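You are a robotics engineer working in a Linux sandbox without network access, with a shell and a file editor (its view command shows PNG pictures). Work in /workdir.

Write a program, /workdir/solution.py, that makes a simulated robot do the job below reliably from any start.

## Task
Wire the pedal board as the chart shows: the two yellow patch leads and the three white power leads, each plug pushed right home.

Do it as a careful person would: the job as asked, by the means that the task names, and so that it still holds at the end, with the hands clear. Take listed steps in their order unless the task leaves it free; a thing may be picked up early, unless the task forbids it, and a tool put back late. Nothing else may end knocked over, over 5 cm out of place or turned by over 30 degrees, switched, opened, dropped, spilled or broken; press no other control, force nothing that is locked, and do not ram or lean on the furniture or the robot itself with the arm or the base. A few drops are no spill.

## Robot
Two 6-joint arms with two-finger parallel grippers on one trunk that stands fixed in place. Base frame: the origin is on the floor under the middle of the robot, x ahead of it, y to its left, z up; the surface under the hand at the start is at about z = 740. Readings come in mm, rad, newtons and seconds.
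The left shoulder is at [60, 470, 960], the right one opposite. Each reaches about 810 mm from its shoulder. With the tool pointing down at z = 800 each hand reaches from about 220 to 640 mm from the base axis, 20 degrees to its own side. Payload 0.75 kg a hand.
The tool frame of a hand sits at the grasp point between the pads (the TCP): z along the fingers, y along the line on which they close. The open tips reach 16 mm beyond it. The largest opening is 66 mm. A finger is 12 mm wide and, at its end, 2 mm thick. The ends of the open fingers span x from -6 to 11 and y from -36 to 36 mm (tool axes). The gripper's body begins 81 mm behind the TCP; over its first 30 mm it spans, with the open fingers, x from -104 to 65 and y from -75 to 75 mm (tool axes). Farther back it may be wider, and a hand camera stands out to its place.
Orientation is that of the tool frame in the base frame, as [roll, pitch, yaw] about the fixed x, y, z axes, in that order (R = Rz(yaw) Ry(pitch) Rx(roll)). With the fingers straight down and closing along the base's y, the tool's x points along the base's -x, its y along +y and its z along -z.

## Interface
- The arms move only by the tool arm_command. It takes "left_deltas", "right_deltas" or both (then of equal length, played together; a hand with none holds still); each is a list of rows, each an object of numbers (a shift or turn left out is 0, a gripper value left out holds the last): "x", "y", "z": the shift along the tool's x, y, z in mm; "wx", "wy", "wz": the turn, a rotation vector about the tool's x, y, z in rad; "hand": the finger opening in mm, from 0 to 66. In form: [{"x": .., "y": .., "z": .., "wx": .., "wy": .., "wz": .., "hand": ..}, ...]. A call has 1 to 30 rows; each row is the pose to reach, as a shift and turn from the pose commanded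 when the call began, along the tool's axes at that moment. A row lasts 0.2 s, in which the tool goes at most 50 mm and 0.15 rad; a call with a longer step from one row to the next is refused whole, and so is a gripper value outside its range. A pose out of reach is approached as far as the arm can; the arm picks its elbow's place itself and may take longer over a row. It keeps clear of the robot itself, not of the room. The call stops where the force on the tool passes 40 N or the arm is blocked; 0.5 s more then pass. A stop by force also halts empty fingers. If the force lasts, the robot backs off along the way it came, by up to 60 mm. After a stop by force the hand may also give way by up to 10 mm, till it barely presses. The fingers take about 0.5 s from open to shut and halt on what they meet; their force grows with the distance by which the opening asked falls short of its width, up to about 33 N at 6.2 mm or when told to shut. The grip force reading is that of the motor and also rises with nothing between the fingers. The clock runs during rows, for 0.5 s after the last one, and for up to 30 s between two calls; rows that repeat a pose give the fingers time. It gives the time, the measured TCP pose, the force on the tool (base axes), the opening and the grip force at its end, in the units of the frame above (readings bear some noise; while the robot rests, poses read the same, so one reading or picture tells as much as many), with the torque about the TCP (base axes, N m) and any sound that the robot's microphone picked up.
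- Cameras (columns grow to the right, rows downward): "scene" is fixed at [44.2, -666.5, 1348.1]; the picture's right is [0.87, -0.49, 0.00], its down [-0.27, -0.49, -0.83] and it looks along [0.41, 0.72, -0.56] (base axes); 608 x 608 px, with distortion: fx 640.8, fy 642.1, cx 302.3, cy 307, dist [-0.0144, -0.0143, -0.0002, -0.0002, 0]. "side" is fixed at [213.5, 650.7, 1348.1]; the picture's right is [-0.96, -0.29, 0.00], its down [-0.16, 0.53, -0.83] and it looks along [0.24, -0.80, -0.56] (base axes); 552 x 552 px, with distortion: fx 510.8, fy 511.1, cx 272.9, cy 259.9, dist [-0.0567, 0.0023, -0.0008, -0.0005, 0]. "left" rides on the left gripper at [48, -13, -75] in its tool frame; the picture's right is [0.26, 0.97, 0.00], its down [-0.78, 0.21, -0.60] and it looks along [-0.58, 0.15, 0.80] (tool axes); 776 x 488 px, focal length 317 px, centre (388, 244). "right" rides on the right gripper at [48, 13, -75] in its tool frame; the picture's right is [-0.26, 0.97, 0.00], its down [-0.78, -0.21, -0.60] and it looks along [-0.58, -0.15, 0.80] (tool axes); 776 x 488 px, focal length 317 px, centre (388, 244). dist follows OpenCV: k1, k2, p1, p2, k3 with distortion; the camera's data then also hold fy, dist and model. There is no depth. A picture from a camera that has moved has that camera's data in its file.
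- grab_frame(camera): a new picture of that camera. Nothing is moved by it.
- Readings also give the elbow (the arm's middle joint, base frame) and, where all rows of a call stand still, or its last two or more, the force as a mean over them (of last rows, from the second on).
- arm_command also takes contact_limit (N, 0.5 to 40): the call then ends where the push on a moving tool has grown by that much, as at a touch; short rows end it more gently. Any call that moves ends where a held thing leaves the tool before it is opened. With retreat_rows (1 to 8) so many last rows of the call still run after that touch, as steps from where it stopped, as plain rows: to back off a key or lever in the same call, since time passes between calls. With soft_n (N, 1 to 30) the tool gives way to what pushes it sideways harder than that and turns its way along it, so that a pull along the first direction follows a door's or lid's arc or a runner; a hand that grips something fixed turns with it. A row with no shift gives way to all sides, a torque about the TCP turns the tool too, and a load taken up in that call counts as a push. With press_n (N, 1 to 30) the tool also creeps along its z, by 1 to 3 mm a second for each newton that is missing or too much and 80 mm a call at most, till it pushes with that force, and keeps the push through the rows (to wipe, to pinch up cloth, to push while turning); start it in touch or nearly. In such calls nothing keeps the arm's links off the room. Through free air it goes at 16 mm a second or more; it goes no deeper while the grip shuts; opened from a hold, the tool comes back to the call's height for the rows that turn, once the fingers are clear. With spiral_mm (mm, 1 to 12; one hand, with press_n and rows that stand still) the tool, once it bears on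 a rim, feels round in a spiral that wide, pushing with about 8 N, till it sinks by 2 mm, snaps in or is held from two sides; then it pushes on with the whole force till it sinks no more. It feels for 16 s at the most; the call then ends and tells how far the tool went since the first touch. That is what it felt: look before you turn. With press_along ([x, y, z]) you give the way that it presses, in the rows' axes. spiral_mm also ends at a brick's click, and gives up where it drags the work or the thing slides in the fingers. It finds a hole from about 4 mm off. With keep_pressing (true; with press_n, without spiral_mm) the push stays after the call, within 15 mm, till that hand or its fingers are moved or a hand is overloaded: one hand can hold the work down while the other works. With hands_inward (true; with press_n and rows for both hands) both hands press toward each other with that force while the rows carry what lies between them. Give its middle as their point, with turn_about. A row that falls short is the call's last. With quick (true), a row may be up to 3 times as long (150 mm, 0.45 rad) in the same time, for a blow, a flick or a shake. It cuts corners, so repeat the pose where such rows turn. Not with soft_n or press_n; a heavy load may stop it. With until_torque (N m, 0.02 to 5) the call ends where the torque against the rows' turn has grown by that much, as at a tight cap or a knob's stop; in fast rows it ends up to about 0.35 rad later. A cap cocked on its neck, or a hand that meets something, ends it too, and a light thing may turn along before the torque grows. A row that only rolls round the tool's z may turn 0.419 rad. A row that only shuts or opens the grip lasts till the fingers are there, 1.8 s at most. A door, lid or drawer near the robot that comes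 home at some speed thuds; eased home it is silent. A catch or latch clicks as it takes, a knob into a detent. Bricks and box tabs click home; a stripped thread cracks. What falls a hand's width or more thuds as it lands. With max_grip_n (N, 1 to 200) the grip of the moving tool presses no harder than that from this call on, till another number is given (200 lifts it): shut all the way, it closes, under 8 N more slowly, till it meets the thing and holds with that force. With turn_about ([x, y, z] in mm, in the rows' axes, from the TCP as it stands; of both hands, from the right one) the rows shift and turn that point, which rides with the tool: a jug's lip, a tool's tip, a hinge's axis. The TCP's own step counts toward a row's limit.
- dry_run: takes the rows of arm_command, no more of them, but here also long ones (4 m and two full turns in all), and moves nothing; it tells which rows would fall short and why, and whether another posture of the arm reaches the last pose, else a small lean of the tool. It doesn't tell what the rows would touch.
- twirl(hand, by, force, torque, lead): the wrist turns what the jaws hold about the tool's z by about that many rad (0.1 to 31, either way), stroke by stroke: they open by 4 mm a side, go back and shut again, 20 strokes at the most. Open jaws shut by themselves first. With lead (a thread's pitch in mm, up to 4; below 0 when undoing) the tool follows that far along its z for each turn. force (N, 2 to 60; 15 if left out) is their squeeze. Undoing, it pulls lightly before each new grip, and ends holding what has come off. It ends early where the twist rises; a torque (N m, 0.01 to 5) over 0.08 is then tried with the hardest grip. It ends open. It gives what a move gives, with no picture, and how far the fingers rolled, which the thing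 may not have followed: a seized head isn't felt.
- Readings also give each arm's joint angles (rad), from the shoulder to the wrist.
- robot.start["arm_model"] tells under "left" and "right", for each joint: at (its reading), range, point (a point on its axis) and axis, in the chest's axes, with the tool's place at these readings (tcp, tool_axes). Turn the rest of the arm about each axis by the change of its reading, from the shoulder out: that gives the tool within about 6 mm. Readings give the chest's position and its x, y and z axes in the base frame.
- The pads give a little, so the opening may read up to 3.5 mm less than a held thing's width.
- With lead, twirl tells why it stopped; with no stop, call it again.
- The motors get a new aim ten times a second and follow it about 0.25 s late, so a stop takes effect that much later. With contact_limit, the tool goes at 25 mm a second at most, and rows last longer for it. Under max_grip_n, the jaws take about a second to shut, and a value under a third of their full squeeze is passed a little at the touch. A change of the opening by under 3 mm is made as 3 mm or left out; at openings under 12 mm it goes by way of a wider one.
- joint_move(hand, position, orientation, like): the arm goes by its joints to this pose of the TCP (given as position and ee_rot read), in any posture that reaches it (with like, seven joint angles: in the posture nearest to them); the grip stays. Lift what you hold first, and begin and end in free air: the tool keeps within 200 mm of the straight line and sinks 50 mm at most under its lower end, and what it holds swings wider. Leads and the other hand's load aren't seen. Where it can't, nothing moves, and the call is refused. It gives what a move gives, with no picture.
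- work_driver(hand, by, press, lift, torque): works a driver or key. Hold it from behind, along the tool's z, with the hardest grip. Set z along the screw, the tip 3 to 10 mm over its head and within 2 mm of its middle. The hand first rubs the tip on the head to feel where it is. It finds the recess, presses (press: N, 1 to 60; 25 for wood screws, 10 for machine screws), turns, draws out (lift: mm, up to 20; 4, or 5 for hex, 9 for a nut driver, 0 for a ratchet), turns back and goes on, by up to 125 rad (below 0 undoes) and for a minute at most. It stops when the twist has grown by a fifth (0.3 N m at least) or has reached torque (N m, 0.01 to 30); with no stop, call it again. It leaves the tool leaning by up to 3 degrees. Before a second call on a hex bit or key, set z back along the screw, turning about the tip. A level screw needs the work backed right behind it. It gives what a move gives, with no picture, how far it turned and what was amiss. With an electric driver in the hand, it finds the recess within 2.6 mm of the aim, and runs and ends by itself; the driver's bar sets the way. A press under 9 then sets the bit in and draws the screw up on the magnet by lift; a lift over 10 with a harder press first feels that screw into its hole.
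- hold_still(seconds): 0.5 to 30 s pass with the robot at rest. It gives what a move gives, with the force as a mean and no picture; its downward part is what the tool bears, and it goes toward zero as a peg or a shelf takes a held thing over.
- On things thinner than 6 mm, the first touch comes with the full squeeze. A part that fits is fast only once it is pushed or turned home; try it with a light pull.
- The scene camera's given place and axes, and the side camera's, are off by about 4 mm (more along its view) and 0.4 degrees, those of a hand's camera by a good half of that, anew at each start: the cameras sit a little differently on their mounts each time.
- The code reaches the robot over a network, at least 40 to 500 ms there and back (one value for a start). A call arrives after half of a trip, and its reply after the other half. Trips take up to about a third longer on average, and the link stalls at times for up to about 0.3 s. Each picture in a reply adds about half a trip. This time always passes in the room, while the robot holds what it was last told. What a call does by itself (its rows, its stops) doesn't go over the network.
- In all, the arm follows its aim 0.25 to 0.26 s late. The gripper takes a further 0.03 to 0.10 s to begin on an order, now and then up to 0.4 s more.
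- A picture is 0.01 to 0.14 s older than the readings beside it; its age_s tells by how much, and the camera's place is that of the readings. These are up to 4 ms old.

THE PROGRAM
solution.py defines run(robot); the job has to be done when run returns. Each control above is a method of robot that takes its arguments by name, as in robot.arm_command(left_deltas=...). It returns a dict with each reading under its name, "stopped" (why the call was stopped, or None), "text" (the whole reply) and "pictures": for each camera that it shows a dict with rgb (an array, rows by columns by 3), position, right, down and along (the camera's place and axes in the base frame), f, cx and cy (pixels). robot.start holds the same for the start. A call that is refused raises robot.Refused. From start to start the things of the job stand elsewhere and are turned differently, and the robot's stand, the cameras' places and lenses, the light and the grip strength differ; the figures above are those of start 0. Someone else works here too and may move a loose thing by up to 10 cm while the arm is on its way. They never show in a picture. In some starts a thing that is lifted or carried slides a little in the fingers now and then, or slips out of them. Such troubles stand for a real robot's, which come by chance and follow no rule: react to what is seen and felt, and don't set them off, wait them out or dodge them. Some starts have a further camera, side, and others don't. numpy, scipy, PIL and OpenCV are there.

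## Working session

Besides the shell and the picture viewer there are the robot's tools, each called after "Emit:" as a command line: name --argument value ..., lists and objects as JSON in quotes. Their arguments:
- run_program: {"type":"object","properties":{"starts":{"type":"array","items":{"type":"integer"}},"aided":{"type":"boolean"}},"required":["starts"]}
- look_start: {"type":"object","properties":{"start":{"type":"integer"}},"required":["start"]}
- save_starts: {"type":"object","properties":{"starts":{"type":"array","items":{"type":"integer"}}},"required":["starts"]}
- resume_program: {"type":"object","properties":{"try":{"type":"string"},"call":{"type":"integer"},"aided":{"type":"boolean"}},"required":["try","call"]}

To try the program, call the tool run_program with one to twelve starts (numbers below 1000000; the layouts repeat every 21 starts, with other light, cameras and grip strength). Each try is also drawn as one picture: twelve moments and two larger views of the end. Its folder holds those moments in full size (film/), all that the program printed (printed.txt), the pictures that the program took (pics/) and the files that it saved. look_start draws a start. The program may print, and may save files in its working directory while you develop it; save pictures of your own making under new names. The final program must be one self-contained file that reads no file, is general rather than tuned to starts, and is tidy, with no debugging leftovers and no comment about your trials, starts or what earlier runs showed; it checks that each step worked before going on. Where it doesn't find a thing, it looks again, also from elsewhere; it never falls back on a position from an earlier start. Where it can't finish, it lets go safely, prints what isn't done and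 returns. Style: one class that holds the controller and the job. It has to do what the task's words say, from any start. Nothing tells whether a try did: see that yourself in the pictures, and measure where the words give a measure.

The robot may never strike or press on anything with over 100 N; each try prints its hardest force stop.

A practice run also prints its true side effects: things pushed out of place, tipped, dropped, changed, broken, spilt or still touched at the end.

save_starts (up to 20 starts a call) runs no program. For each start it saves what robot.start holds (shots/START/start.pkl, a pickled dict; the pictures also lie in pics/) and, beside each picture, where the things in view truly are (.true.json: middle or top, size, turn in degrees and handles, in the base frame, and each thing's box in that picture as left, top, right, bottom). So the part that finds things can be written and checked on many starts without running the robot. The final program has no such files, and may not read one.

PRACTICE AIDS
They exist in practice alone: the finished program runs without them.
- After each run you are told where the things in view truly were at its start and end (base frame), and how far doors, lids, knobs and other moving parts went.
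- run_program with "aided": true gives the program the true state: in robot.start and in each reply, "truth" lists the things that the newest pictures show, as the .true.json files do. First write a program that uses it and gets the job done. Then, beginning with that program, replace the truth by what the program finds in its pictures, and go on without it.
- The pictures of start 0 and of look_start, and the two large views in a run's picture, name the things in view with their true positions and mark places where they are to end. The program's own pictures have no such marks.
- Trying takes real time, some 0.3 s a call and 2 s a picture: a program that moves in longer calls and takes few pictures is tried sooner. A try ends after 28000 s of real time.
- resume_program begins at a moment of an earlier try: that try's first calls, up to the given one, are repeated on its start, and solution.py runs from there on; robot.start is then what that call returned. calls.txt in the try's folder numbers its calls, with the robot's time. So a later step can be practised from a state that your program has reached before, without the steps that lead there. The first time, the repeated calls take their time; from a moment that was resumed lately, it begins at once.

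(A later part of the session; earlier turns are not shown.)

```bash
cd /workdir; sed -n 1,460p job.py
```

```text
"""Wires the pedal board: finds the leads with the hand cameras and pushes every plug home."""
from itertools import permutations, product
from types import SimpleNamespace

import cv2
import numpy as np
from numpy.linalg import inv, norm
from scipy.optimize import linear_sum_assignment
from scipy.spatial.distance import cdist
from scipy.spatial.transform import Rotation

HANDS = ('left', 'right')
SIDE = {'left': 1, 'right': -1}
JOINTS = [0, 1, 3, 4, 5, 6]
EX, EY, EZ = np.eye(3)
STIFFNESS = np.array([65, 400, 330, 100, 150, 30.])  # N m a rad
UPPER_ARM, FOREARM, WRIST, CRANK = 305.9, 300., 200., .1974

# Board frame: origin in the middle of the row of sockets, x into the board, y left, z up (mm).
TOP, TABLE = 24.6, -46.0
BOXES = {'FUZZ': (195, 38.5, (200, 45, 40), ('IN', '9 V', 'OUT')),
         'POWER': (65, 58, (50, 50, 52), ('9 V', '12 V', '18 V')),
         'CHORUS': (-65, 65, (60, 150, 70), ('IN', '18 V', 'OUT')),
         'DELAY': (-195, 51, (45, 90, 185), ('IN', '12 V', 'OUT'))}
LABELS = {'IN': (11.5, 1.23, .1), '9 V': (18.3, 1.23, -.2), 'OUT': (26.1, 1.045, .4),
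          '12 V': (25.3, 1.045, .2), '18 V': (25.3, 1.045, .2)}
SCALE = 3.0
GRIPPER = np.array([[x, y * side, z, 1] for x, y, z in ((-104, 75, -81), (65, 75, -81), (65, 75, -111), (22, 45, -40),
                                                        (-20, 45, -40), (0, 15, 16)) for side in (-1, 1)])
VIEWS = [(-145, 200), (-145, 70), (-145, -70), (-145, -200), (-100, -270), (-90, -135), (-90, 0), (-90, 135),
         (-100, 270), (-210, 160), (-210, 0), (-210, -160)]
TILTS = np.radians([0, 10, 20, 30, 40, 50])
CARRYING = [.2, .1, 0, 0, 0, .2]
ROLLS = np.radians([0, -10, 10, -20, 20, -30, 30])
AIMS = [(0, 0), (0, 0), (0, 2), (0, -2), (2, 0), (-2, 0), (2, 2), (-2, -2), (-2, 2), (2, -2)]
WIRING = {'yellow': [('FUZZ OUT', 'CHORUS IN'), ('CHORUS OUT', 'DELAY IN')],
          'white': [('FUZZ 9 V', 'POWER 9 V'), ('POWER 12 V', 'DELAY 12 V'), ('POWER 18 V', 'CHORUS 18 V')]}
SOCKETS = {f'{name} {label}': box[0] + 40. - 40 * k for name, box in BOXES.items() for k, label in enumerate(box[3])}

# Plug frame: origin in the middle of the body's front face, x toward the tip.
BODY = {'white': 25.9, 'yellow': 26.3}
ROUNDING = {'white': (.7, .4), 'yellow': (1., .5)}
RADIUS = {'white': 5.5, 'yellow': 7.0}
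TIP = {'white': 9.0, 'yellow': 30.0}
CABLE = {'white': 335., 'yellow': 310.}
SLEEVE_END = 41.
SITES = {0: 0, 10: 2.5, -10: 2.5, -19: 5, -38: 2000}  # places along a plug to pinch it at, and their cost
RELAY, SHIFT = 4., .3
STEPS, PATIENCE = 55, 6
STILL, LOST = 3., 80.
SEEN = .5
FLUSH = {'white': .2, 'yellow': .6}
PROBE = {'white': 16, 'yellow': 13}

# Layout of the estimated state: board pose, then for each arm the lasting and the passing
# errors of its joint readings and the error of its camera mount.
BOARD = np.arange(4)
LASTING = {'left': np.arange(4, 10), 'right': np.arange(22, 28)}
PASSING = {h: i + 6 for h, i in LASTING.items()}
MOUNT = {h: i + 12 for h, i in LASTING.items()}


def frame(turn=np.eye(3), place=(0, 0, 0)):
    pose = np.eye(4)
    pose[:3, :3], pose[:3, 3] = turn, place
    return pose


def rot(vector):
    return cv2.Rodrigues(np.asarray(vector, float))[0]


def twist(start, end):
    """Shift and rotation vector from one pose to another, in the axes that both are given in."""
    return np.r_[end[:3, 3] - start[:3, 3], Rotation.from_matrix(end[:3, :3] @ start[:3, :3].T).as_rotvec()]


def moved(pose, step):
    return frame(rot(step[3:]) @ pose[:3, :3], pose[:3, 3] + step[:3])


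def unit(vectors):
    return vectors / (norm(vectors, axis=-1, keepdims=True) + 1e-9)


def shifted(pose, x=0., y=0., z=0.):
    return frame(pose[:3, :3], pose[:3, 3] + [x, y, z])


class Setback(Exception):
    """A step did not work; it may be tried again."""


class PedalBoardWirer:
    def __init__(self, robot):
        self.robot = robot
        self.chest = frame(place=robot.start['chest position'])
        self.landmarks = self.draw_landmarks()
        self.state = np.zeros(40)
        spread = np.r_[300, 300, 5, .3, np.tile(np.r_[[.02] * 3, [.04] * 3, [.001] * 6, [2] * 3, [.005] * 3], 2)]
        self.cov = np.diag(spread ** 2)
        self.plugs, self.arms, self.snapped = [], {}, False
        for hand in HANDS:
            model = {k: np.array(v, float) for k, v in robot.start['arm_model'][hand].items()}
            self.arms[hand] = arm = SimpleNamespace(
                axes=unit(model['axis'][JOINTS]), points=model['point'][JOINTS], zero=model['at'][JOINTS],
                limits=model['range'][JOINTS].T,
                tool=frame(Rotation.from_matrix(model['tool_axes'].T).as_matrix(), model['tcp']),
                plug=None, hold=None, source=None, tilt=0., roll=0.,
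                matches=0, sighted=False, fixed=False, anchored=False,
                lag=np.array([[-2.5, -31, -14.5, -4.5, -1.5, -5], [1.5, -5, -3.5, 1.5, 3.5, 2.5]]) / 1000)
        self.note(robot.start)
        for hand, arm in self.arms.items():
            arm.command, arm.aim = self.read_pose(hand), arm.q
            arm.mount = inv(arm.command) @ self.given_pose(robot.start['pictures'][hand])

    # ---------------------------------------------------------------- kinematics

    def note(self, reading):
        """Keep a reply; the finely read position sharpens the coarsely read joint angles."""
        self.reading = reading
        self.snapped |= 'snap' in str(reading.get('heard'))
        if 'pop' in str(reading.get('heard')):
            self.doubt_seats()
        for hand, arm in self.arms.items():
            q = np.array(reading[hand + '_joint angles'])[JOINTS]
            pose, jac = self.chain(hand, q)
            arm.q = q + jac[:3].T @ np.linalg.solve(jac[:3] @ jac[:3].T + 4e3 * np.eye(3),
                                                    reading[hand + '_position'] - pose[:3, 3])

    def read_pose(self, hand):
        turn = Rotation.from_euler('xyz', self.reading[hand + '_ee_rot']).as_matrix()
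        return frame(turn, self.reading[hand + '_position'])

    @staticmethod
    def given_pose(picture):
        axes = np.array([picture['right'], picture['down'], picture['along']]).T
        return frame(Rotation.from_matrix(axes).as_matrix(), picture['position'])

    def chain(self, hand, q):
        """Tool pose and Jacobian in the base frame."""
        arm, pose, axes, points = self.arms[hand], self.chest, [], []
        for axis, point, angle in zip(arm.axes, arm.points, q - arm.zero):
            axes.append(pose[:3, :3] @ axis)
            points.append(pose[:3, :3] @ point + pose[:3, 3])
            turn = rot(axis * angle)
            pose = pose @ frame(turn, point - turn @ point)
        pose = pose @ arm.tool
        return pose, np.c_[np.cross(axes, pose[:3, 3] - np.array(points)), axes].T

    def inverse(self, hand, pose, q):
        weight = np.r_[1, 1, 1, 200, 200, 200]
        for _ in range(30):
            here, jac = self.chain(hand, q)
            miss, jac = twist(here, pose) * weight, jac * weight[:, None]
            if norm(miss) < .03:
                break
            step = np.linalg.solve(jac.T @ jac + 30 * np.eye(6), jac.T @ miss)
            q = np.clip(q + step / max(1, abs(step).max() / .4), *self.arms[hand].limits)
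        return q, norm(miss)

    def posture(self, hand, pose):
        """Joint angles, elbow up, for this pose of the board frame; the arm is stretched if it is too far off."""
        pose, side = self.board() @ pose, SIDE[hand]
        reach = pose[:3, 3] - WRIST * pose[:3, 2] - self.chest[:3, 3] - self.arms[hand].points[1]
        swing, slope = np.arctan2(reach[1], reach[0]), np.arccos(reach[2] / norm(reach))
        far = min(norm(reach), UPPER_ARM + FOREARM - 1)
        upper = slope - np.arccos((UPPER_ARM ** 2 + far ** 2 - FOREARM ** 2) / (2 * UPPER_ARM * far)) - CRANK
        fore = slope + np.arccos((FOREARM ** 2 + far ** 2 - UPPER_ARM ** 2) / (2 * FOREARM * far))
        wrist = (rot(swing * EZ) @ rot(fore * EY)).T @ pose[:3, :3]
        roll, spin = np.arctan2(wrist[1, 2], wrist[0, 2]), np.arctan2(wrist[2, 1], -wrist[2, 0])
        spin += 2 * np.pi * round((swing - np.arctan2(-pose[0, 1], pose[1, 1]) - roll - spin) / (2 * np.pi))
        return np.array([-side * swing, upper, fore - upper, -side * roll, np.arccos(wrist[2, 2]), -side * spin])

    def board(self, state=None):
        state = self.state if state is None else state
        return frame(rot(state[3] * EZ), state[:3] + [530, 40, 786])

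    def tool(self, hand, state=None):
        """Best estimate of the true tool pose in the board frame."""
        state = self.state if state is None else state
        q = self.arms[hand].q + state[LASTING[hand]] + state[PASSING[hand]]
        return inv(self.board(state)) @ self.chain(hand, q)[0]

    def mount(self, hand, state=None):
        return moved(self.arms[hand].mount, (self.state if state is None else state)[MOUNT[hand]])

    def camera(self, hand, state=None):
        return self.tool(hand, state) @ self.mount(hand, state)

    @staticmethod
    def posed(place, tilt):
        """Tool pose with the fingers leaning forward by tilt from straight down (rad)."""
        return frame(rot(-tilt * EY) @ np.diag([-1., 1, -1]), place)

    # ---------------------------------------------------------------- motion

    def play(self, hand, poses, opening=None):
        """Command these poses of the base frame in turn; False if the robot stopped short."""
        arm, path = self.arms[hand], []
        for last, pose in zip([arm.command] + poses, poses):
            step = twist(last, pose)
            count = int(max(norm(step[:3]) / 48, norm(step[3:]) / .14)) + 1
            path += [moved(last, step * (k + 1) / count) for k in range(count)]
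        for first in range(0, len(path), 30):
            rows = []
            for pose in path[first:first + 30]:
                step = twist(np.eye(4), inv(arm.command) @ pose)
                rows.append(dict(zip(('x', 'y', 'z', 'wx', 'wy', 'wz'), map(float, step))))
                if opening is not None:
                    rows[-1]['hand'] = float(opening)
            before = arm.q
            self.note(self.robot.arm_command(**{hand + '_deltas': rows}))
            self.age(hand, abs(arm.q - before))
            arm.command = pose
            if self.reading['stopped'] or 'out of reach' in self.reading['text']:
                self.guess_command(hand)
                return False
        return True

    def guess_command(self, hand):
        """After a stop the commanded pose is unknown; take it to be where the arm rests."""
        arm = self.arms[hand]
        arm.aim, arm.anchored = arm.q + arm.lag.mean(0), False
        arm.command = self.chain(hand, arm.aim)[0]

    def anchor(self, hand):
        """Command an absolute pose, so that the relative commands start from a known one; else withdraw the arm."""
        arm = self.arms[hand]
        goal = shifted(self.read_pose(hand), z=15)
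        try:
            self.note(self.robot.joint_move(hand=hand, position=list(map(float, goal[:3, 3])),
                                            orientation=list(self.reading[hand + '_ee_rot']),
                                            like=list(self.reading[hand + '_joint angles'])))
        except self.robot.Refused:
            return self.park(hand)
        arm.command, arm.aim, arm.anchored = goal, self.inverse(hand, goal, arm.q)[0], True

    def age(self, hand, travel):
        """Widen the estimate after a move."""
        lasting, passing = LASTING[hand], PASSING[hand]
        keep = np.exp(-travel / .05) * .9
        self.state[passing] *= keep
        self.cov[passing] *= keep[:, None]
        self.cov[:, passing] *= keep
        self.cov[passing, passing] += .0007 ** 2 * (1 - keep ** 2)
        self.cov[lasting, lasting] += .002 ** 2 * travel

    def go(self, hand, *goals, opening=None, stride=25., insist=False):
        """Move the true tool in straight lines through these poses of the board frame."""
        arm = self.arms[hand]
        if not arm.anchored:
            self.guess_command(hand)
        error = self.state[LASTING[hand]] + self.state[PASSING[hand]]
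        q = held = start = arm.q
        here, poses, aim, way = self.tool(hand), [], arm.aim, np.zeros(6)
        for goal in goals:
            step = twist(here, goal)
            count = int(max(norm(step[:3]) / stride, norm(step[3:]) / min(.1, stride / 200))) + 1
            for k in range(1, count + 1):
                q = self.inverse(hand, self.board() @ moved(here, step * k / count), q + error)[0] - error
                due = abs(q - held) > .0012
                way = np.where(due, np.sign(q - held), way)
                held = np.where(due, q, held)
                aim = np.where(way != 0, q + np.where(way > 0, arm.lag[1], arm.lag[0]), aim)
                poses.append(self.chain(hand, aim)[0])
            here = goal
        arm.aim = aim
        if not self.play(hand, poses + poses[-1:], opening):
            raise Setback(self.reading['stopped'] or 'the arm cannot follow')
        if norm(twist(self.tool(hand), here)[:3]) > 25:
            raise Setback('the arm did not get there')
        lag = self.inverse(hand, arm.command, arm.q)[0] - arm.q
        for j in np.flatnonzero((insist | (abs(arm.q - start) > .004)) & (way != 0) & arm.anchored):
            side = int(way[j] > 0)
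            arm.lag[side, j] += .4 * np.clip(lag[j] - arm.lag[side, j], -.008, .008)

    def settle(self, hand, goal, tolerance, tries):
        """Go to the goal until the tool is within this tolerance ahead, aside and up; gives the miss."""
        arm, way = self.arms[hand], rot(np.arctan2(-goal[0, 1], goal[1, 1]) * EZ)
        lag = arm.lag.copy()
        for _ in range(tries):
            self.go(hand, goal, stride=6, insist=True)
            miss = (self.tool(hand) - goal)[:3, 3] @ way
            if (abs(miss) < tolerance).all():
                break
        if miss[2] > 2.5:
            arm.lag = lag
        return miss

    def grip(self, hand, opening, rows=2):
        return self.play(hand, [self.arms[hand].command] * rows, opening)

    # ---------------------------------------------------------------- estimation

    @staticmethod
    def project(camera, points, lens=np.array([317.2, 387.5, 243.5])):
        seen = (points - camera[:3, 3]) @ camera[:3, :3]
        return lens[0] * seen[..., :2] / np.maximum(seen[..., 2:], 1) + lens[1:]

    @staticmethod
    def refine(misses, prior, cov, guess, free, sigma, gate):
        """Robust iterated Kalman update; misses(x) has a row (px) for each measured point."""
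        x, info = guess.copy(), inv(cov)
        for k in range(9):
            miss = misses(x)
            if k % 3 == 0:
                jac = np.zeros(miss.shape + x.shape)
                for i in free:
                    jac[..., i] = (misses(x + 1e-5 * np.eye(len(x))[i]) - miss) / 1e-5
            weight = 1 / (sigma * (1 + (norm(miss, axis=1) / max(.8, gate * .6 ** k)) ** 2)) ** 2
            weighted = (jac * weight[:, None, None]).reshape(-1, len(x)).T
            normal = weighted @ jac.reshape(-1, len(x)) + info
            x = x - np.linalg.solve(normal, weighted @ miss.ravel() + info @ (x - prior))
        cov = inv(normal)
        return x, (cov + cov.T) / 2, norm(misses(x), axis=1)

    # ---------------------------------------------------------------- seeing the board

    @staticmethod
    def draw_word(text, width, height, stroke):
        parts = []
        for letter in text:
            glyph = np.zeros((120, 140), np.uint8)
            cv2.putText(glyph, letter, (15, 100), cv2.FONT_HERSHEY_SIMPLEX, 3.2, 255, stroke, cv2.LINE_AA)
            if letter == '1':
                cv2.line(glyph, (33, 98), (68, 98), 255, stroke - 2)
            x, y, w, h = cv2.boundingRect(glyph)
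            parts.append(cv2.resize(glyph[y:y + h, x:x + w], (w, 80)) if w else np.zeros((80, 20), np.uint8))
            parts.append(np.zeros((80, 9), np.uint8))
        size = round(width * SCALE), round(height * SCALE)
        word = cv2.resize(np.hstack(parts[:-1]), size, interpolation=cv2.INTER_AREA)
        return np.pad(word, int(2 * SCALE)).astype(np.float32)

    @staticmethod
    def draw_socket(jack, on_colour):
        size = int(19 * SCALE)
        y, x = (np.mgrid[:size * 4, :size * 4] + .5) / 4 / SCALE - size / SCALE / 2
        r = np.hypot(x, y)
        if jack:
            face = (np.maximum(abs(y), abs(y) / 2 + abs(x) * .866) < 6.85) * (r > 3.7) - .1 * (r < 3.7)
        else:
            face = (abs(r - 3.65) < .35) - .1 * on_colour * (r < 6.2)
        return cv2.resize(face.astype(np.float32) * 255, (size, size), interpolation=cv2.INTER_AREA)

    def draw_landmarks(self):
        """The print on the boxes as (middle, direction of the print's down, picture)."""
        marks = []
        for name, (middle, width, _, labels) in BOXES.items():
            marks.append((np.array([36.3, middle - .3, TOP]), -EX, self.draw_word(name, width, 20.8, 25)))
            for k, label in enumerate(labels):
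                y, (width, grown, shift) = middle + 40 - 40 * k, LABELS[label]
                on_top = self.draw_word(label, width * grown, 8.7 * grown + .4, 12)
                marks += [(np.array([10.7, y - shift, TOP]), -EX, on_top),
                          (np.array([0, y - shift, 15.8]), -EZ, self.draw_word(label, width, 8.7, 12)),
                          (y * EY, -EZ, self.draw_socket('V' not in label, name != 'POWER'))]
        return marks

    @staticmethod
    def rectify(image, camera, middle, right, down, size, scale, lens=np.array([317.2, 387.5, 243.5])):
        """Square-on view of a patch of a plane, at scale px a mm."""
        matrix = np.array([[lens[0], 0, lens[1]], [0, lens[0], lens[2]], [0, 0, 1]])
        corner = middle - (right * (size[0] - 1) + down * (size[1] - 1)) / 2 / scale
        warp = matrix @ camera[:3, :3].T @ np.c_[right / scale, down / scale, corner - camera[:3, 3]]
        return cv2.warpPerspective(image, warp, size, flags=cv2.INTER_LINEAR | cv2.WARP_INVERSE_MAP)

    @staticmethod
    def peak(before, at, after):
        return np.clip((before - after) / 2 / np.minimum(before - 2 * at + after, -1e-9), -1, 1)

    def match_landmarks(self, grey, camera, reach):
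        """Rows of x, y, z, column, row for the landmarks found within reach (mm) of their expected place."""
        found, pad = [], int(reach * SCALE)
        for middle, down, template in self.landmarks:
            h, w = template.shape
            half = np.array([[1, 1], [1, -1], [-1, 1], [-1, -1]]) * [w / SCALE / 2 - 1, h / SCALE / 2 - 1]
            corners = self.project(camera, middle + half @ np.array([EY, down]))
            sight = camera[:3, 3] - middle
            facing = np.cross(EY, down) @ unit(sight)
            if facing < .2 or (corners < 0).any() or (corners >= grey.shape[::-1]).any():
                continue
            patch = self.rectify(grey, camera, middle, -EY, down, (w + 2 * pad, h + 2 * pad), SCALE)
            blur = .7 * norm(sight) / 317.2 * SCALE
            soft = cv2.GaussianBlur(template, (0, 0), blur, sigmaY=blur / max(facing, .3))
            score = cv2.matchTemplate(patch, soft, cv2.TM_CCOEFF_NORMED)
            _, best, _, (x, y) = cv2.minMaxLoc(score)
            if best > .6 and 0 < x < 2 * pad and 0 < y < 2 * pad and patch[y:y + h, x:x + w].std() > 3:
                dx, dy = x + self.peak(*score[y, x - 1:x + 2]) - pad, y + self.peak(*score[y - 1:y + 2, x]) - pad
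                found.append(np.r_[middle, self.project(camera, middle + (dy * down - dx * EY) / SCALE)])
        return np.array(found)

    def track(self, hand, rgb, reaches, guess):
        """Fit the state to the print on the boxes; gives the number of good matches, state and covariance."""
        grey, free = rgb.min(2).astype(np.float32), np.r_[BOARD, LASTING[hand], PASSING[hand], MOUNT[hand]]
        for reach in reaches:
            found = self.match_landmarks(grey, self.camera(hand, guess), reach)
            if len(found) < 2:
                return 0, self.state, self.cov
            guess, cov, miss = self.refine(lambda x: self.project(self.camera(hand, x), found[:, :3]) - found[:, 3:],
                                           self.state, self.cov, guess, free, .35, 3 * reach)
        return int((miss < 1).sum()), guess, cov

    def draw_box(self, name, scale):
        middle, _, colour, _ = BOXES[name]
        top = np.full((int(62 * SCALE), int(130 * SCALE), 3), 45, np.float32)
        top[:, int(7 * SCALE):int(123 * SCALE)] = colour
        for place, _, word in self.landmarks:
            if place[2] == TOP and abs(place[1] - middle) < 60:
                h, w = word.shape
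                row, column = int((62 - place[0]) * SCALE - h / 2), int((middle - place[1] + 65) * SCALE - w / 2)
                patch = top[row:row + h, column:column + w]
                patch += (235 - patch) * word[..., None] / 255
        small = cv2.resize(top, None, fx=scale / SCALE, fy=scale / SCALE, interpolation=cv2.INTER_AREA)
        return cv2.GaussianBlur(small, (0, 0), 1)

    def search_board(self, hand, rgb):
        """Look for the tops of the boxes anywhere on the table and track the likeliest places."""
        scale, size, middle, places = .5, (500, 200), np.array([570, 0, 786 + TOP]), []
        camera, image = self.board() @ self.camera(hand), cv2.GaussianBlur(rgb, (0, 0), 1).astype(np.float32)
        boxes = {name: self.draw_box(name, scale) for name in BOXES}
        for yaw in np.radians(np.arange(-20, 21, 5)):
            turn = rot(yaw * EZ)
            view = self.rectify(image, camera, middle, -turn @ EY, -turn @ EX, size, scale)
            for name, box in boxes.items():
                _, score, _, (x, y) = cv2.minMaxLoc(cv2.matchTemplate(view, box, cv2.TM_CCOEFF_NORMED))
                offset = np.array([y + (box.shape[0] - size[1]) / 2, x + (box.shape[1] - size[0]) / 2, 0]) / scale
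                origin = middle - turn @ (offset + [31, BOXES[name][0], TOP])
                places.append((score, np.r_[origin - [530, 40, 786], yaw, self.state[4:]]))
        best = 0, self.state, self.cov
        for _, guess in sorted(places, key=lambda place: -place[0])[:5]:
            best = max(best, self.track(hand, rgb, (10, 6, 3, 2), guess), key=lambda fit: fit[0])
            if best[0] >= 14:
                break
        return best

    def doubt_board(self, shift):
        self.cov[BOARD, BOARD] += np.array([shift, shift, 0, shift / 200]) ** 2

    def find_board(self, hand, rgb):
        """Search the whole picture for the board, which may have been moved."""
        before, cov, arm = self.board(), self.cov.copy(), self.arms[hand]
        if arm.sighted:
            self.doubt_board(60)
        count, state, spread = self.search_board(hand, rgb)
        if count < 7:
            self.cov = cov
            return False
        self.state, self.cov, arm.sighted = state, spread, True
        change = inv(self.board()) @ before
        for plug in self.loose():
            plug.pose = np.r_[(change @ np.r_[plug.pose[:3], 1])[:3], plug.pose[3] + np.arcsin(change[1, 0]), 0]
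        return True

    def look(self, hand, expected=0):
        """Take a picture and let the board in it correct the estimate; under so many landmarks, search for it."""
        arm, rgb = self.arms[hand], self.robot.grab_frame(camera=hand)['pictures'][hand]['rgb']
        arm.matches, state, cov = self.track(hand, rgb, (9, 4, 2) if expected else (5, 2), self.state)
        arm.fixed = arm.matches >= max(2, expected) and arm.sighted
        if arm.fixed:
            self.state, self.cov = state, cov
```

```bash
cd /workdir; sed -n 460,900p job.py
```

```text
            self.state, self.cov = state, cov
        elif expected:
            arm.fixed = self.find_board(hand, rgb)
        return rgb

    # ---------------------------------------------------------------- seeing fingers and plugs

    def find_edges(self, image, points, normals, reach, floor):
        """For each point, the nearby place along its normal where the image falls most steeply."""
        steps = np.arange(-reach - 1, reach + 1.01, .5)
        where = (points[:, None] + normals[:, None] * steps[:, None]).astype(np.float32)
        values = cv2.remap(image, where[..., 0], where[..., 1], cv2.INTER_LINEAR, borderMode=cv2.BORDER_REPLICATE)
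        fall, steps = values[:, :-2] - values[:, 2:], steps[1:-1]
        k = np.argmax((fall * np.exp(-.5 * (steps / reach) ** 2))[:, 1:-1], 1) + 1
        before, at, after = (fall[np.arange(len(k)), k + d] for d in (-1, 0, 1))
        return points + normals * (steps[k] + .5 * self.peak(before, at, after))[:, None], at > floor

    def fit_outline(self, outline, image, floor, prior, cov, free, reaches, sigma):
        """Fit outline(x), image points and their outward normals, to the edges of a bright thing."""
        x, spread, good = prior, cov, np.zeros(1, bool)
        for reach in reaches:
            points, normals = outline(x)
            edges, good = self.find_edges(image, points, normals, reach, floor)
            if good.sum() < 8:
                return prior, cov, 0.
            x, spread, miss = self.refine(lambda y: ((outline(y)[0] - edges) * normals).sum(1, keepdims=True)[good],
                                          prior, cov, x, free, sigma, 2 * reach)
        return x, spread, (miss < .9).sum() / len(good)

    def fit_fingers(self, hand, rgb):
        """Correct the camera's mount by the outline of the fingertips."""
        corners = np.array([[-11.3, 2.6, -12], [-1.5, 0, 16], [8.3, 0, 16], [8.3, 2.6, 16], [12.4, 10.9, -4]])
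        corners[:, 1] += .505 * self.reading[hand + '_grip_width']
        edges = [(corners[a] * [1, side, 1], (corners[a + 1] - corners[a]) * [1, side, 1], side, t)
                 for side in (-1, 1) for a in (0, 1, 3) for t in np.linspace(.1, .9, 8 if a == 1 else 14)]
        start, along, side, t = map(np.array, zip(*edges))
        points = start + along * t[:, None]

        def outline(x):
            camera = self.mount(hand, x)
            seen = self.project(camera, points)
            tangent = unit(self.project(camera, points + .01 * along) - seen)
            return seen, tangent[:, ::-1] * [1, -1] * side[:, None]

        image = cv2.GaussianBlur(-np.sqrt(rgb.max(2).astype(np.float32)), (0, 0), .8)
        state, cov, share = self.fit_outline(outline, image, .4, self.state, self.cov, MOUNT[hand],
                                             (16, 16, 10, 5, 3, 2), 1.5)
        if share > .5:
            self.state, self.cov = state, cov
        return share

    @staticmethod
    def plug_colour(rgb, kind):
        """Picture that is bright where the colour is that of such a plug."""
        red, green, blue = cv2.split(rgb.astype(np.float32))
        warm = np.minimum(red, green)
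        return cv2.GaussianBlur(np.minimum(warm, blue) if kind == 'white' else warm - blue, (0, 0), .6)

    def plug_outline(self, camera, kind, front, axis, grown=0.):
        """Image points round a plug's body and their outward normals; front and axis may be stacks."""
        front, axis = front[..., None, :], axis[..., None, :]
        across = unit(np.cross(axis, camera[:3, 3] - front))
        near = np.cross(across, axis)
        s = np.linspace(0, BODY[kind], 14)[1:-1, None]
        angle = np.radians([12, 24, 36, 48, 132, 144, 156, 168])[:, None]
        parts = [(front - s * axis + side * RADIUS[kind] * across, axis + 0 * s) for side in (-1, 1)]
        for end, angles in ((1, np.r_[angle, np.radians([[66], [82], [98], [114]])]), (-1, angle)):
            rounding = ROUNDING[kind][end < 0]
            middle = front - axis * (rounding if end > 0 else BODY[kind] - rounding)
            bulge = -near * np.sign(((camera[:3, 3] - middle) * axis).sum(-1, keepdims=True) * end)
            parts.append((middle + (RADIUS[kind] - rounding) * (np.cos(angles) * across + np.sin(angles) * bulge),
                          np.cos(angles) * bulge - np.sin(angles) * across))
        points, along = (np.concatenate(part, -2) for part in zip(*parts))
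        seen = self.project(camera, points)
        normals = unit(self.project(camera, points + .01 * along) - seen)[..., ::-1] * [1, -1]
        outward = ((seen - self.project(camera, front - BODY[kind] / 2 * axis)) * normals).sum(-1, keepdims=True)
        normals *= np.sign(outward)
        local = (points - camera[:3, 3]) @ camera[:3, :3]
        slant = np.hypot(1, (normals * local[..., :2] / local[..., 2:]).sum(-1, keepdims=True))
        margin = np.repeat([0, *ROUNDING[kind]], [24, 12, 8])[:, None] + grown
        return seen + normals * margin * 317.2 / local[..., 2:] * slant, normals

    @staticmethod
    def heading(yaw, pitch=0.):
        return np.stack([np.cos(yaw) * np.cos(pitch), np.sin(yaw) * np.cos(pitch), np.sin(pitch) + 0 * yaw], -1)

    def fit_plug(self, camera, image, kind, guess, spread, reaches):
        """Fit x, y, z, yaw and pitch of a plug; gives them and the share of the outline that was seen."""
        prior = np.r_[guess, 0.]

        def outline(x):
            seen, normals = self.plug_outline(camera, kind, x[:3], self.heading(x[3], x[4]))
            return seen + normals * x[5], normals

        x, _, share = self.fit_outline(outline, image, 10, prior, np.diag(np.r_[spread, .3] ** 2), range(6),
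                                       reaches, .5)
        return x[:5], share

    def find_plugs(self, camera, image, kind):
        """Plugs of this kind that lie on the table before the board."""
        def mean(points):
            where = points.astype(np.float32)
            return cv2.remap(image, where[..., 0], where[..., 1], cv2.INTER_LINEAR, borderValue=np.nan).mean(1)

        def on_axis(front, axis, first, last):
            return mean(self.project(camera, front[:, None] + axis[:, None] * np.linspace(first, last, 8)[:, None]))

        level = TABLE + RADIUS[kind]
        middle, size = np.array([-185, 0, level]), (900, 350)
        view = self.rectify(image, camera, middle, -EY, -EX, size, 1.)
        view = cv2.morphologyEx(view, cv2.MORPH_TOPHAT, np.ones((29, 29), np.uint8))
        thick = cv2.erode(view, cv2.getStructuringElement(cv2.MORPH_ELLIPSE, (7, 7)))
        thick = cv2.GaussianBlur(thick, (0, 0), 3)
        rows, columns = np.nonzero((thick > 12) & (thick == cv2.dilate(thick, np.ones((11, 11), np.uint8))))
        plugs = []
        for k in np.argsort(-thick[rows, columns])[:24]:
            centre = middle + [(size[1] - 1) / 2 - rows[k], (size[0] - 1) / 2 - columns[k], 0]
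            yaw, slide = (a.ravel() for a in np.meshgrid(np.radians(np.arange(0, 360, 8)), np.arange(4, 24, 3.)))
            axis = self.heading(yaw)
            front = centre + axis * slide[:, None]
            inside, outside = (mean(self.plug_outline(camera, kind, front, axis, grown)[0]) for grown in (-2, 2.5))
            rear, ahead = on_axis(front, axis, -30, -42), on_axis(front, axis, 3, 15)
            score = np.nan_to_num(inside - outside + .3 * (rear - ahead))
            best = np.argmax(score)
            if score[best] < 60:
                continue
            pose, share = self.fit_plug(camera, image, kind, np.r_[front[best], yaw[best], 0],
                                        [3, 3, .3, .15, .01], (4, 2))
            body, sleeve, pin = (on_axis(pose[None, :3], self.heading(pose[None, 3]), *part)[0]
                                 for part in ((-22, -5), (-33, -40), (6, 13)))
            if share > .6 and sleeve > max(.55 * body, pin) and pose[0] < -8:
                plugs.append(SimpleNamespace(kind=kind, pose=pose, share=share, score=score[best]))
        return plugs

    def see_seated(self, camera, image, plug):
        """Measure how far a plug stands out of its socket, if it is there and in plain view."""
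        for out in np.arange(0, TIP[plug.kind], 7):
            pose, share = self.fit_plug(camera, image, plug.kind, self.home(plug) - [out, 0, 0, 0, 0],
                                        [3, .5, .3, .02, .02], (6, 4, 2))
            if share > (.75 if plug.seated and plug.gap is None else .9):
                plug.seated, plug.pose, plug.slack = True, self.home(plug), STILL
                plug.gap = FLUSH[plug.kind] - pose[0]
                return

    def distinct(self, plugs):
        kept = []
        for plug in sorted(plugs, key=lambda plug: -plug.score * plug.share):
            if all(norm(self.plug_middle(plug.pose) - self.plug_middle(other.pose)) > 10 for other in kept):
                kept.append(plug)
        return kept

    def plug_middle(self, pose):
        return pose[:3] - 13 * self.heading(pose[3], pose[4])

    @staticmethod
    def plug_frame(pose):
        return frame(rot(pose[3] * EZ) @ rot(-pose[4] * EY), pose[:3])

    # ---------------------------------------------------------------- planning

    def strain(self, hand, pose):
        """How awkward this pose of the board frame is for the arm; infinite if it is of no use."""
        q, corners = self.posture(hand, pose) - self.state[LASTING[hand]], GRIPPER @ pose.T
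        hits = ((corners[:, 0] > -3) & (corners[:, 2] < 45) & (abs(corners[:, 1]) < 280)).any()
        if hits or corners[:6, 2].min() < TABLE + 5:
            return np.inf
        if q[1] > 1.17 or q[2] < .42 or abs(q[3]) > 2.2 or q[4] < .24 or abs(q[5]) > 2.9:
            return np.inf
        excess = np.maximum(0, [q[1] - 1.05, .9 - q[2], q[3], .5 - q[4]])
        return excess ** 2 @ [60, 4, .5, 12]

    def reachable(self, hand, pose):
        """The pose, drawn toward the arm's shoulder as far as needed."""
        shoulder = (inv(self.board()) @ self.chest @ np.r_[self.arms[hand].points[1], 1])[:3]
        step = 15 * unit((shoulder - pose[:3, 3]) * [1, 1, 0])
        for _ in range(25):
            if self.strain(hand, pose) < 1.2:
                break
            pose = shifted(pose, *step)
        return pose

    def grasp_pose(self, kind, pose, tilt, up=0., roll=0., ahead=0.):
        """Tool pose round the plug's body, with the fingertips level with its underside."""
        back = max(14, 14 + 16 * np.sin(tilt) - 8.3 * np.cos(tilt)) - ahead
        rise = 16 * np.cos(tilt) + 8.3 * np.sin(tilt) - RADIUS[kind] + up
        return self.plug_frame(pose) @ frame(rot(roll * EX)) @ self.posed([-back, 0, rise], tilt)

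    def grasp_costs(self, kind, pose, ahead=0.):
        """Strain for each hand (rows) and tilt (columns) of holding a plug in this pose."""
        poses = [self.grasp_pose(kind, pose, tilt, ahead=ahead) for tilt in TILTS]
        return np.array([[self.strain(hand, grasp) for grasp in poses] for hand in HANDS])

    @staticmethod
    def cheapest(costs):
        """The hand and the tilt with the least of these costs."""
        if np.isinf(costs.min()):
            raise Setback('the plug is out of reach')
        side, k = np.unravel_index(costs.argmin(), costs.shape)
        return HANDS[side], TILTS[k]

    def seat_costs(self, hand, kind, socket, tilt):
        """Strain for each roll about the plug's axis of pushing it into this socket."""
        seat = np.array([0, SOCKETS[socket], 0, 0, 0])
        poses = [self.grasp_pose(kind, seat, tilt, 0, roll) for roll in ROLLS]
        low = [max(0, -(GRIPPER[:6] @ pose[2]).min()) for pose in poses]
        return np.array([2 * self.strain(hand, pose) for pose in poses]) + abs(ROLLS) + np.array(low) / 30

    def socket_costs(self, kind, socket):
        costs = [[self.seat_costs(hand, kind, socket, tilt).min() for tilt in TILTS] for hand in HANDS]
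        return costs + np.array([np.inf, 2, .6, .1, 0, .5])

    def loose(self, kind=None):
        return [plug for plug in self.plugs if not plug.seated and kind in (None, plug.kind)]

    def pair(self, kind, found):
        """The likeliest leads among these plugs, each with its left plug first, and the worst mismatch."""
        def mismatch(a, b):
            gap = b.pose[:3] - a.pose[:3]
            return abs(norm(gap) - 48) + abs(gap @ self.heading(a.pose[3])) + 50 * (1 - np.cos(a.pose[3] - b.pose[3]))

        plugs = [plug for plug in found if plug.kind == kind and plug.share > .75][:8]
        table = {(i, k): mismatch(plugs[i], plugs[k]) for i, k in permutations(range(len(plugs)), 2)}
        ways = [list(zip(order[::2], order[1::2])) for order in permutations(range(len(plugs)), 2 * len(WIRING[kind]))]
        if not ways:
            return None, np.inf
        best = min(ways, key=lambda way: sum(map(table.get, way)))
        leads = [sorted((plugs[i], plugs[k]), key=lambda plug: -plug.pose[1]) for i, k in best]
        return leads, max(map(table.get, best))

    def assign(self, kind, leads):
        """Give each lead the sockets that are easiest for it."""
        sockets = {name: self.socket_costs(kind, name) for pair in WIRING[kind] for name in pair}
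        grasps = {id(plug): self.grasp_costs(kind, plug.pose) for lead in leads for plug in lead}

        def effort(lead, pair):
            ways = [abs(plug.pose[1] - SOCKETS[name]) for plug, name in zip(lead, pair)]
            return min(ways) / 50 + max(ways) / 200 + sum(
                min((grasps[id(plug)] + sockets[name]).min(), sockets[name].min() + RELAY, 10)
                for plug, name in zip(lead, pair))

        for lead, pair in zip(leads, min(permutations(WIRING[kind]), key=lambda pairs: sum(map(effort, leads, pairs)))):
            for plug, partner, name in zip(lead, lead[::-1], pair):
                plug.partner, plug.socket, plug.seated, plug.gap = partner, name, False, None
                plug.firm, plug.slack, plug.allowed = False, STILL, 1.
                plug.turns = plug.fails = plug.slides = 0
                self.plugs.append(plug)

    def course(self, kind, first, last):
        """Likely course in plan of a lead whose plugs have these poses."""
        ways = self.heading(np.array([first[3], last[3]]))[:, :2]
        rears = np.array([first[:2], last[:2]]) - SLEEVE_END * ways
        leaning = unit(ways + .7 * ways[::-1] * [[first[2] == 0], [last[2] == 0]])
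        chord = rears[0] - rears[1]
        pulls = rears - .62 * np.sqrt(max(CABLE[kind] ** 2 - chord @ chord, 100)) * leaning
        across = unit(chord - chord @ unit(leaning.sum(0)) * unit(leaning.sum(0)))
        pulls += np.outer([.5, -.5], across) * (105 - (pulls[0] - pulls[1]) @ across)
        t = np.linspace(0, 1, 40)[:, None]
        cable = (1 - t) ** 3 * rears[0] + 3 * t * (1 - t) * ((1 - t) * pulls[0] + t * pulls[1]) + t ** 3 * rears[1]
        return np.r_[np.linspace(first[:2], rears[0], 5), cable, np.linspace(rears[1], last[:2], 5)]

    def crowding(self, points, pose):
        """How much these points of a lead are in the way of grasping and lifting a plug; 1 is right over it."""
        body, pin = (norm(points - (pose[:3] + ahead * self.heading(pose[3]))[:2], axis=-1).min(-1)
                     for ahead in (-13, 12))
        return np.maximum(np.maximum(0, 1 - body / 45) ** 2, .5 * np.maximum(0, 1 - pin / 35) ** 2)

    @staticmethod
    def home(plug):
        return np.array([0, SOCKETS[plug.socket], 0, 0, 0])

    @staticmethod
    def trailed(plug, pose, other):
        """Likely pose of a loose plug once its partner has been carried home from the other pose."""
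        side = np.sign(SOCKETS[plug.partner.socket] - SOCKETS[plug.socket])
        ahead, aside = -other[0], side * (SOCKETS[plug.partner.socket] - other[1])
        close = np.clip((110 - norm(pose[:2] - other[:2])) / 60, 0, 1)
        pushed, pulled = close * max(0, ahead - 45) * np.exp(-max(0, aside) / 40), max(0, aside - 120)
        shift = .54 * pushed - .05 * pulled, side * (.08 * pulled - .72 * pushed - 3), 0
        return np.r_[pose[:3] + shift, side * np.radians(11 - .38 * ahead - .17 * aside) + .27 * np.sin(pose[3]), 0]

    def hindrance(self, plug, pose, other, courses):
        """Trouble to expect in wiring a plug from this pose, for each lead (rows) and each set of its seated ends."""
        seated, near = np.array([[0, 0], [1, 0], [0, 1], [1, 1]]), norm(courses - pose[:2], axis=-1)
        bodies = np.stack([near[..., :5].min(-1), near[..., -5:].min(-1)], -1)
        blocked = (np.clip(3 - bodies / 15, 0, 1.5) * seated).sum(-1)
        own = self.course(plug.kind, pose, other)[:25]
        apart = cdist(courses.reshape(-1, 2), own).reshape(len(courses), 4, -1).min(-1)
        dragged = np.maximum(0, 1 - apart / 20) * norm(pose[:2] - self.home(plug)[:2]) / [1000, 1000, 1000, 2000]
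        cover = self.crowding(courses, pose)
        taut = .5 * (norm(courses[..., 0, :] - courses[..., -1, :], axis=-1) / CABLE['white']) ** 4 * [0, 0, 0, 1]
        weights = [.4 if plug.kind == 'yellow' else .7, 1, 1, 1]
        return blocked + cover ** 2 + (cover + dragged) * weights + taut + [0, .03, .03, 0]

    def forecast(self, poses):
        """For each plug, the least trouble to expect in all if the wiring goes on with it from these poses.

        The yellow leads come first, unless one of their plugs cannot be wired while the white ones lie about."""
        count = len(self.plugs)
        homes, table = [self.home(plug) for plug in self.plugs], np.zeros((count, 2, count // 2, 4))
        later = [poses[i] if plug.seated or plug.partner.seated else self.trailed(plug, poses[i], poses[i ^ 1])
                 for i, plug in enumerate(self.plugs)]
        courses = np.array([[self.course(self.plugs[i].kind, *ends) for ends in (
            poses[i:i + 2], (homes[i], later[i + 1]), (later[i], homes[i + 1]), homes[i:i + 2])]
            for i in range(0, count, 2)])
        for (i, plug), second in product(enumerate(self.plugs), (0, 1)):
            pose, other = (later[i], homes[i ^ 1]) if second else (poses[i], poses[i ^ 1])
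            doubt = (pose - poses[i]) * [1, 1, 0, 0, 0]
            table[i, second] = np.max([self.hindrance(plug, pose + doubt * t, other, courses)
                                       for t in ((-.8, -.3, .3) if second else (0,))], 0)
            apart = np.sign(homes[i ^ 1][1] - homes[i][1]) * (other[1] - pose[1])
            table[i, second, i // 2] = .05 * second + max(0, 1 - apart / (90 if second else 40)) ** 2
        sets, bits = np.arange(2 ** count)[:, None], np.arange(count)
        done = sets >> bits & 1
        costs = sum(table[bits, done[:, bits ^ 1], lead, sets >> 2 * lead & 3] for lead in range(count // 2))
        awaited = [plug.kind == 'yellow' and plug.turns < PATIENCE for plug in self.plugs]
        barred = done | np.outer(~done[:, awaited].all(1), [plug.kind == 'white' for plug in self.plugs])
        least = np.zeros(len(sets))
        for _ in bits:
            totals = np.where(barred, np.inf, costs + least[sets | 1 << bits])
            least = np.r_[totals[:-1].min(1), 0]
        now = sum(plug.seated << i for i, plug in enumerate(self.plugs))
        return totals[now], costs[now]

    def next_move(self):
        """The plug to take next and, if it had better be shifted out of the others' way first, where to."""
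        poses = [plug.pose for plug in self.plugs]
        totals, costs = self.forecast(poses)
        first = np.argmin(totals + [plug.fails // 3 + 5 * (plug.slack > STILL) for plug in self.plugs])
        best = totals.min(), self.plugs[first], None
        fresh = [i for i, plug in enumerate(self.plugs) if not plug.seated and plug.turns < 2 and plug.slack <= STILL]
        for i, both, x, y in product(fresh, (False, True), (0, -45, 40), (-70, -40, 0, 40, 70)):
            group = [i, i ^ 1][:1 + both]
            price = sum(SHIFT + costs[k] for k in group)
            if price > best[0] or both and (i ^ 1 not in fresh or (poses[i][1] - poses[i ^ 1][1]) * (y or 1) < 0):
                continue
            trial = [np.r_[pose[0] + x, pose[1] + y, TABLE + RADIUS[plug.kind], .8 * np.sin(pose[3]) + y / 300, 0]
                     if k in group else pose for k, (plug, pose) in enumerate(zip(self.plugs, poses))]
            kind, spot = self.plugs[i].kind, trial[i]
            if abs(spot[1]) < 285 and -170 < spot[0] < -TIP[kind] - 35 and self.grasp_costs(kind, spot).min() < 1:
                total = price + self.forecast(trial)[0].min()
                best = min(best, (total, self.plugs[i], spot), key=lambda move: move[0])
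        return best[1:]

    def staging(self, plug, grasps, sockets):
        """Where to lay a plug that no arm can take to its socket at once; gives that pose and the costs."""
        points = np.vstack([self.course(other.kind, other.pose, other.partner.pose) for other in self.plugs
                            if other is not plug and other.partner is not plug])
        spots = []
        for x in (-70, -100, -130, -160):
            for y in np.arange(-260, 261, 15.):
                span = y - plug.partner.pose[1]
                pose = np.array([x, y, TABLE + RADIUS[plug.kind], np.radians(np.clip(.28 * span, -60, 60)), 0])
                cost = (abs(y - plug.pose[1]) + abs(y - SOCKETS[plug.socket]) - x / 2) / 200
                spots.append((cost + 6 * self.crowding(points, pose) + max(0, abs(span) - 220) / 20, pose))
        best = np.inf, None, None
        for cost, pose in sorted(spots, key=lambda spot: spot[0]):
            if cost < best[0]:
                there = self.grasp_costs(plug.kind, pose)
                carry = grasps + there + CARRYING
                best = min(best, (cost + carry.min() + (there + sockets).min(), pose, carry), key=lambda b: b[0])
        return best[1:]

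    @staticmethod
    def in_the_way(kind, points, along, aside=0., margin=0.):
        """How many of these points, given along and across a plug, fingers would meet that come down at this place."""
        return (abs(points - [along - 15, aside]) < np.array([10, RADIUS[kind] + 8]) + margin).all(1).sum()

    @staticmethod
    def over_pin(kind, points, along=0., aside=0., margin=0.):
        """How many of these points lie over the pin of a plug at this place, which would pick their lead up."""
        half = TIP[kind] / 2 - 1
        return (abs(points - [along + half, aside]) < np.array([half, 2.5]) + margin).all(1).sum()

    def overhung(self, plug):
        """Whether a loose plug lies close under the seated ones."""
        beside = any(abs(other.pose[1] - plug.pose[1]) < 35 for other in self.plugs if other.seated)
        return beside and not plug.seated and plug.pose[0] > -60

    def way_out(self, plug, points):
        """Where along its length to pinch a plug that is hemmed in, the pose to slide it to and the strains.

        From under a seated plug it goes straight back; if it is itself out of reach, it is drawn by its cable."""
        kind, ways = plug.kind, []
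        for ahead, along, aside in product(SITES, (-45, -25, 0, 25, 45), (-25, 0, 25)):
            if along < 0 or (along or aside) and ahead > -SLEEVE_END / 2:
                pose = plug.pose + np.r_[rot(plug.pose[3] * EZ) @ [along, aside, 0], 0, 0]
                strains = self.grasp_costs(kind, plug.pose, ahead) + self.grasp_costs(kind, pose, ahead) + TILTS
                swept = sum(self.in_the_way(kind, points, ahead + t * along, t * aside) for t in (0, 0, 0, .33, .67))
                left = sum(count(kind, points, along + 3, aside, margin)
                           for count in (self.in_the_way, self.over_pin) for margin in (2, 8)) / 2
                edge = max(0, pose[0] + TIP[kind] + 18, -170 - pose[0], abs(pose[1]) - 285)
                sideways = abs(pose[1] - plug.pose[1]) * self.overhung(plug)
                effort = SITES[ahead] + np.hypot(along, aside) / 10 + strains.min()
                ways.append((swept + left + 5 * edge + 20 * sideways + effort, ahead, pose, strains))
        return min(ways, key=lambda way: way[0])[1:]

    # ---------------------------------------------------------------- moving about

    def park(self, hand, aside=400, height=980):
        home = inv(self.board()) @ self.posed([330, aside * SIDE[hand], height], 0)
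        if norm(home[:3, 3] - self.tool(hand)[:3, 3]) > 60:
            self.sweep(hand, home, 90)

    def travel(self, hand, goal, level, opening=None, stride=40.):
        """Sweep to the goal with the other arm out of the way."""
        other = HANDS[hand == 'left']
        ends = [(self.board() @ pose)[1, 3] for pose in (self.tool(hand), goal)]
        if min(SIDE[hand] * (y - self.read_pose(other)[1, 3]) for y in ends) < 300:
            self.park(other)
        self.sweep(hand, goal, level, opening, stride)

    def sweep(self, hand, goal, level, opening=None, stride=45.):
        """Go up to this level at least, across and down to the goal.

        The tool turns as it would with evenly moving joints, which keeps the wrist from straightening."""
        start, end = (shifted(pose, z=max(0, level - pose[2, 3])) for pose in (self.tool(hand), goal))
        first, last = self.posture(hand, start), self.posture(hand, end)
        path = [start]
        for t in np.linspace(0, 1, int(abs(last - first)[3:].max() / .2) + 2)[1:-1]:
            turn = (inv(self.board()) @ self.chain(hand, first + (last - first) * t)[0])[:3, :3]
            path.append(frame(turn, start[:3, 3] + (end[:3, 3] - start[:3, 3]) * t))
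        self.go(hand, *path, end, goal, opening=opening, stride=stride)

    def press(self, hand, mouth, force, lead=0.):
        """Square the held plug up on this point of the face and load the joints to push with this force (N).

        The first joint is weak; past its limit the socket's wall takes a sideways share instead."""
        arm, plug, board = self.arms[hand], self.held(hand), self.board()
        error, inside = self.state[LASTING[hand]] + self.state[PASSING[hand]], TIP[arm.plug.kind] - plug[0, 3]
        goal = board @ frame(rot(arm.roll * EX), mouth + (plug[0, 3] + lead) * EX) @ inv(arm.hold)
        q = self.inverse(hand, goal, arm.q + error)[0] - error
        jac, lever = self.chain(hand, q)[1], goal[:3, :3] @ (arm.hold[:3] @ [inside / 2, 0, 0, 1])
        ahead, aside = (jac.T @ np.r_[way, np.cross(lever, way)] / 1000 / STIFFNESS for way in board[:3, :2].T)
        limit = min(.12, 78 / norm(jac[:3, 0]))
        load = force * ahead - aside * (force * ahead[0] - np.clip(force * ahead[0], -limit, limit)) / aside[0]
        way = np.linalg.solve(jac, np.r_[board[:3, 0], 0, 0, 0])
        lag = np.r_[np.where(way > 0, arm.lag[1], arm.lag[0])[:3], arm.lag.mean(0)[3:]]
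        aim, arm.aim = arm.aim, q + lag + load
        if not self.play(hand, [self.chain(hand, aim + (arm.aim - aim) * t)[0] for t in (.5, 1, 1)]):
            raise Setback(self.reading['stopped'] or 'the arm cannot follow')
```

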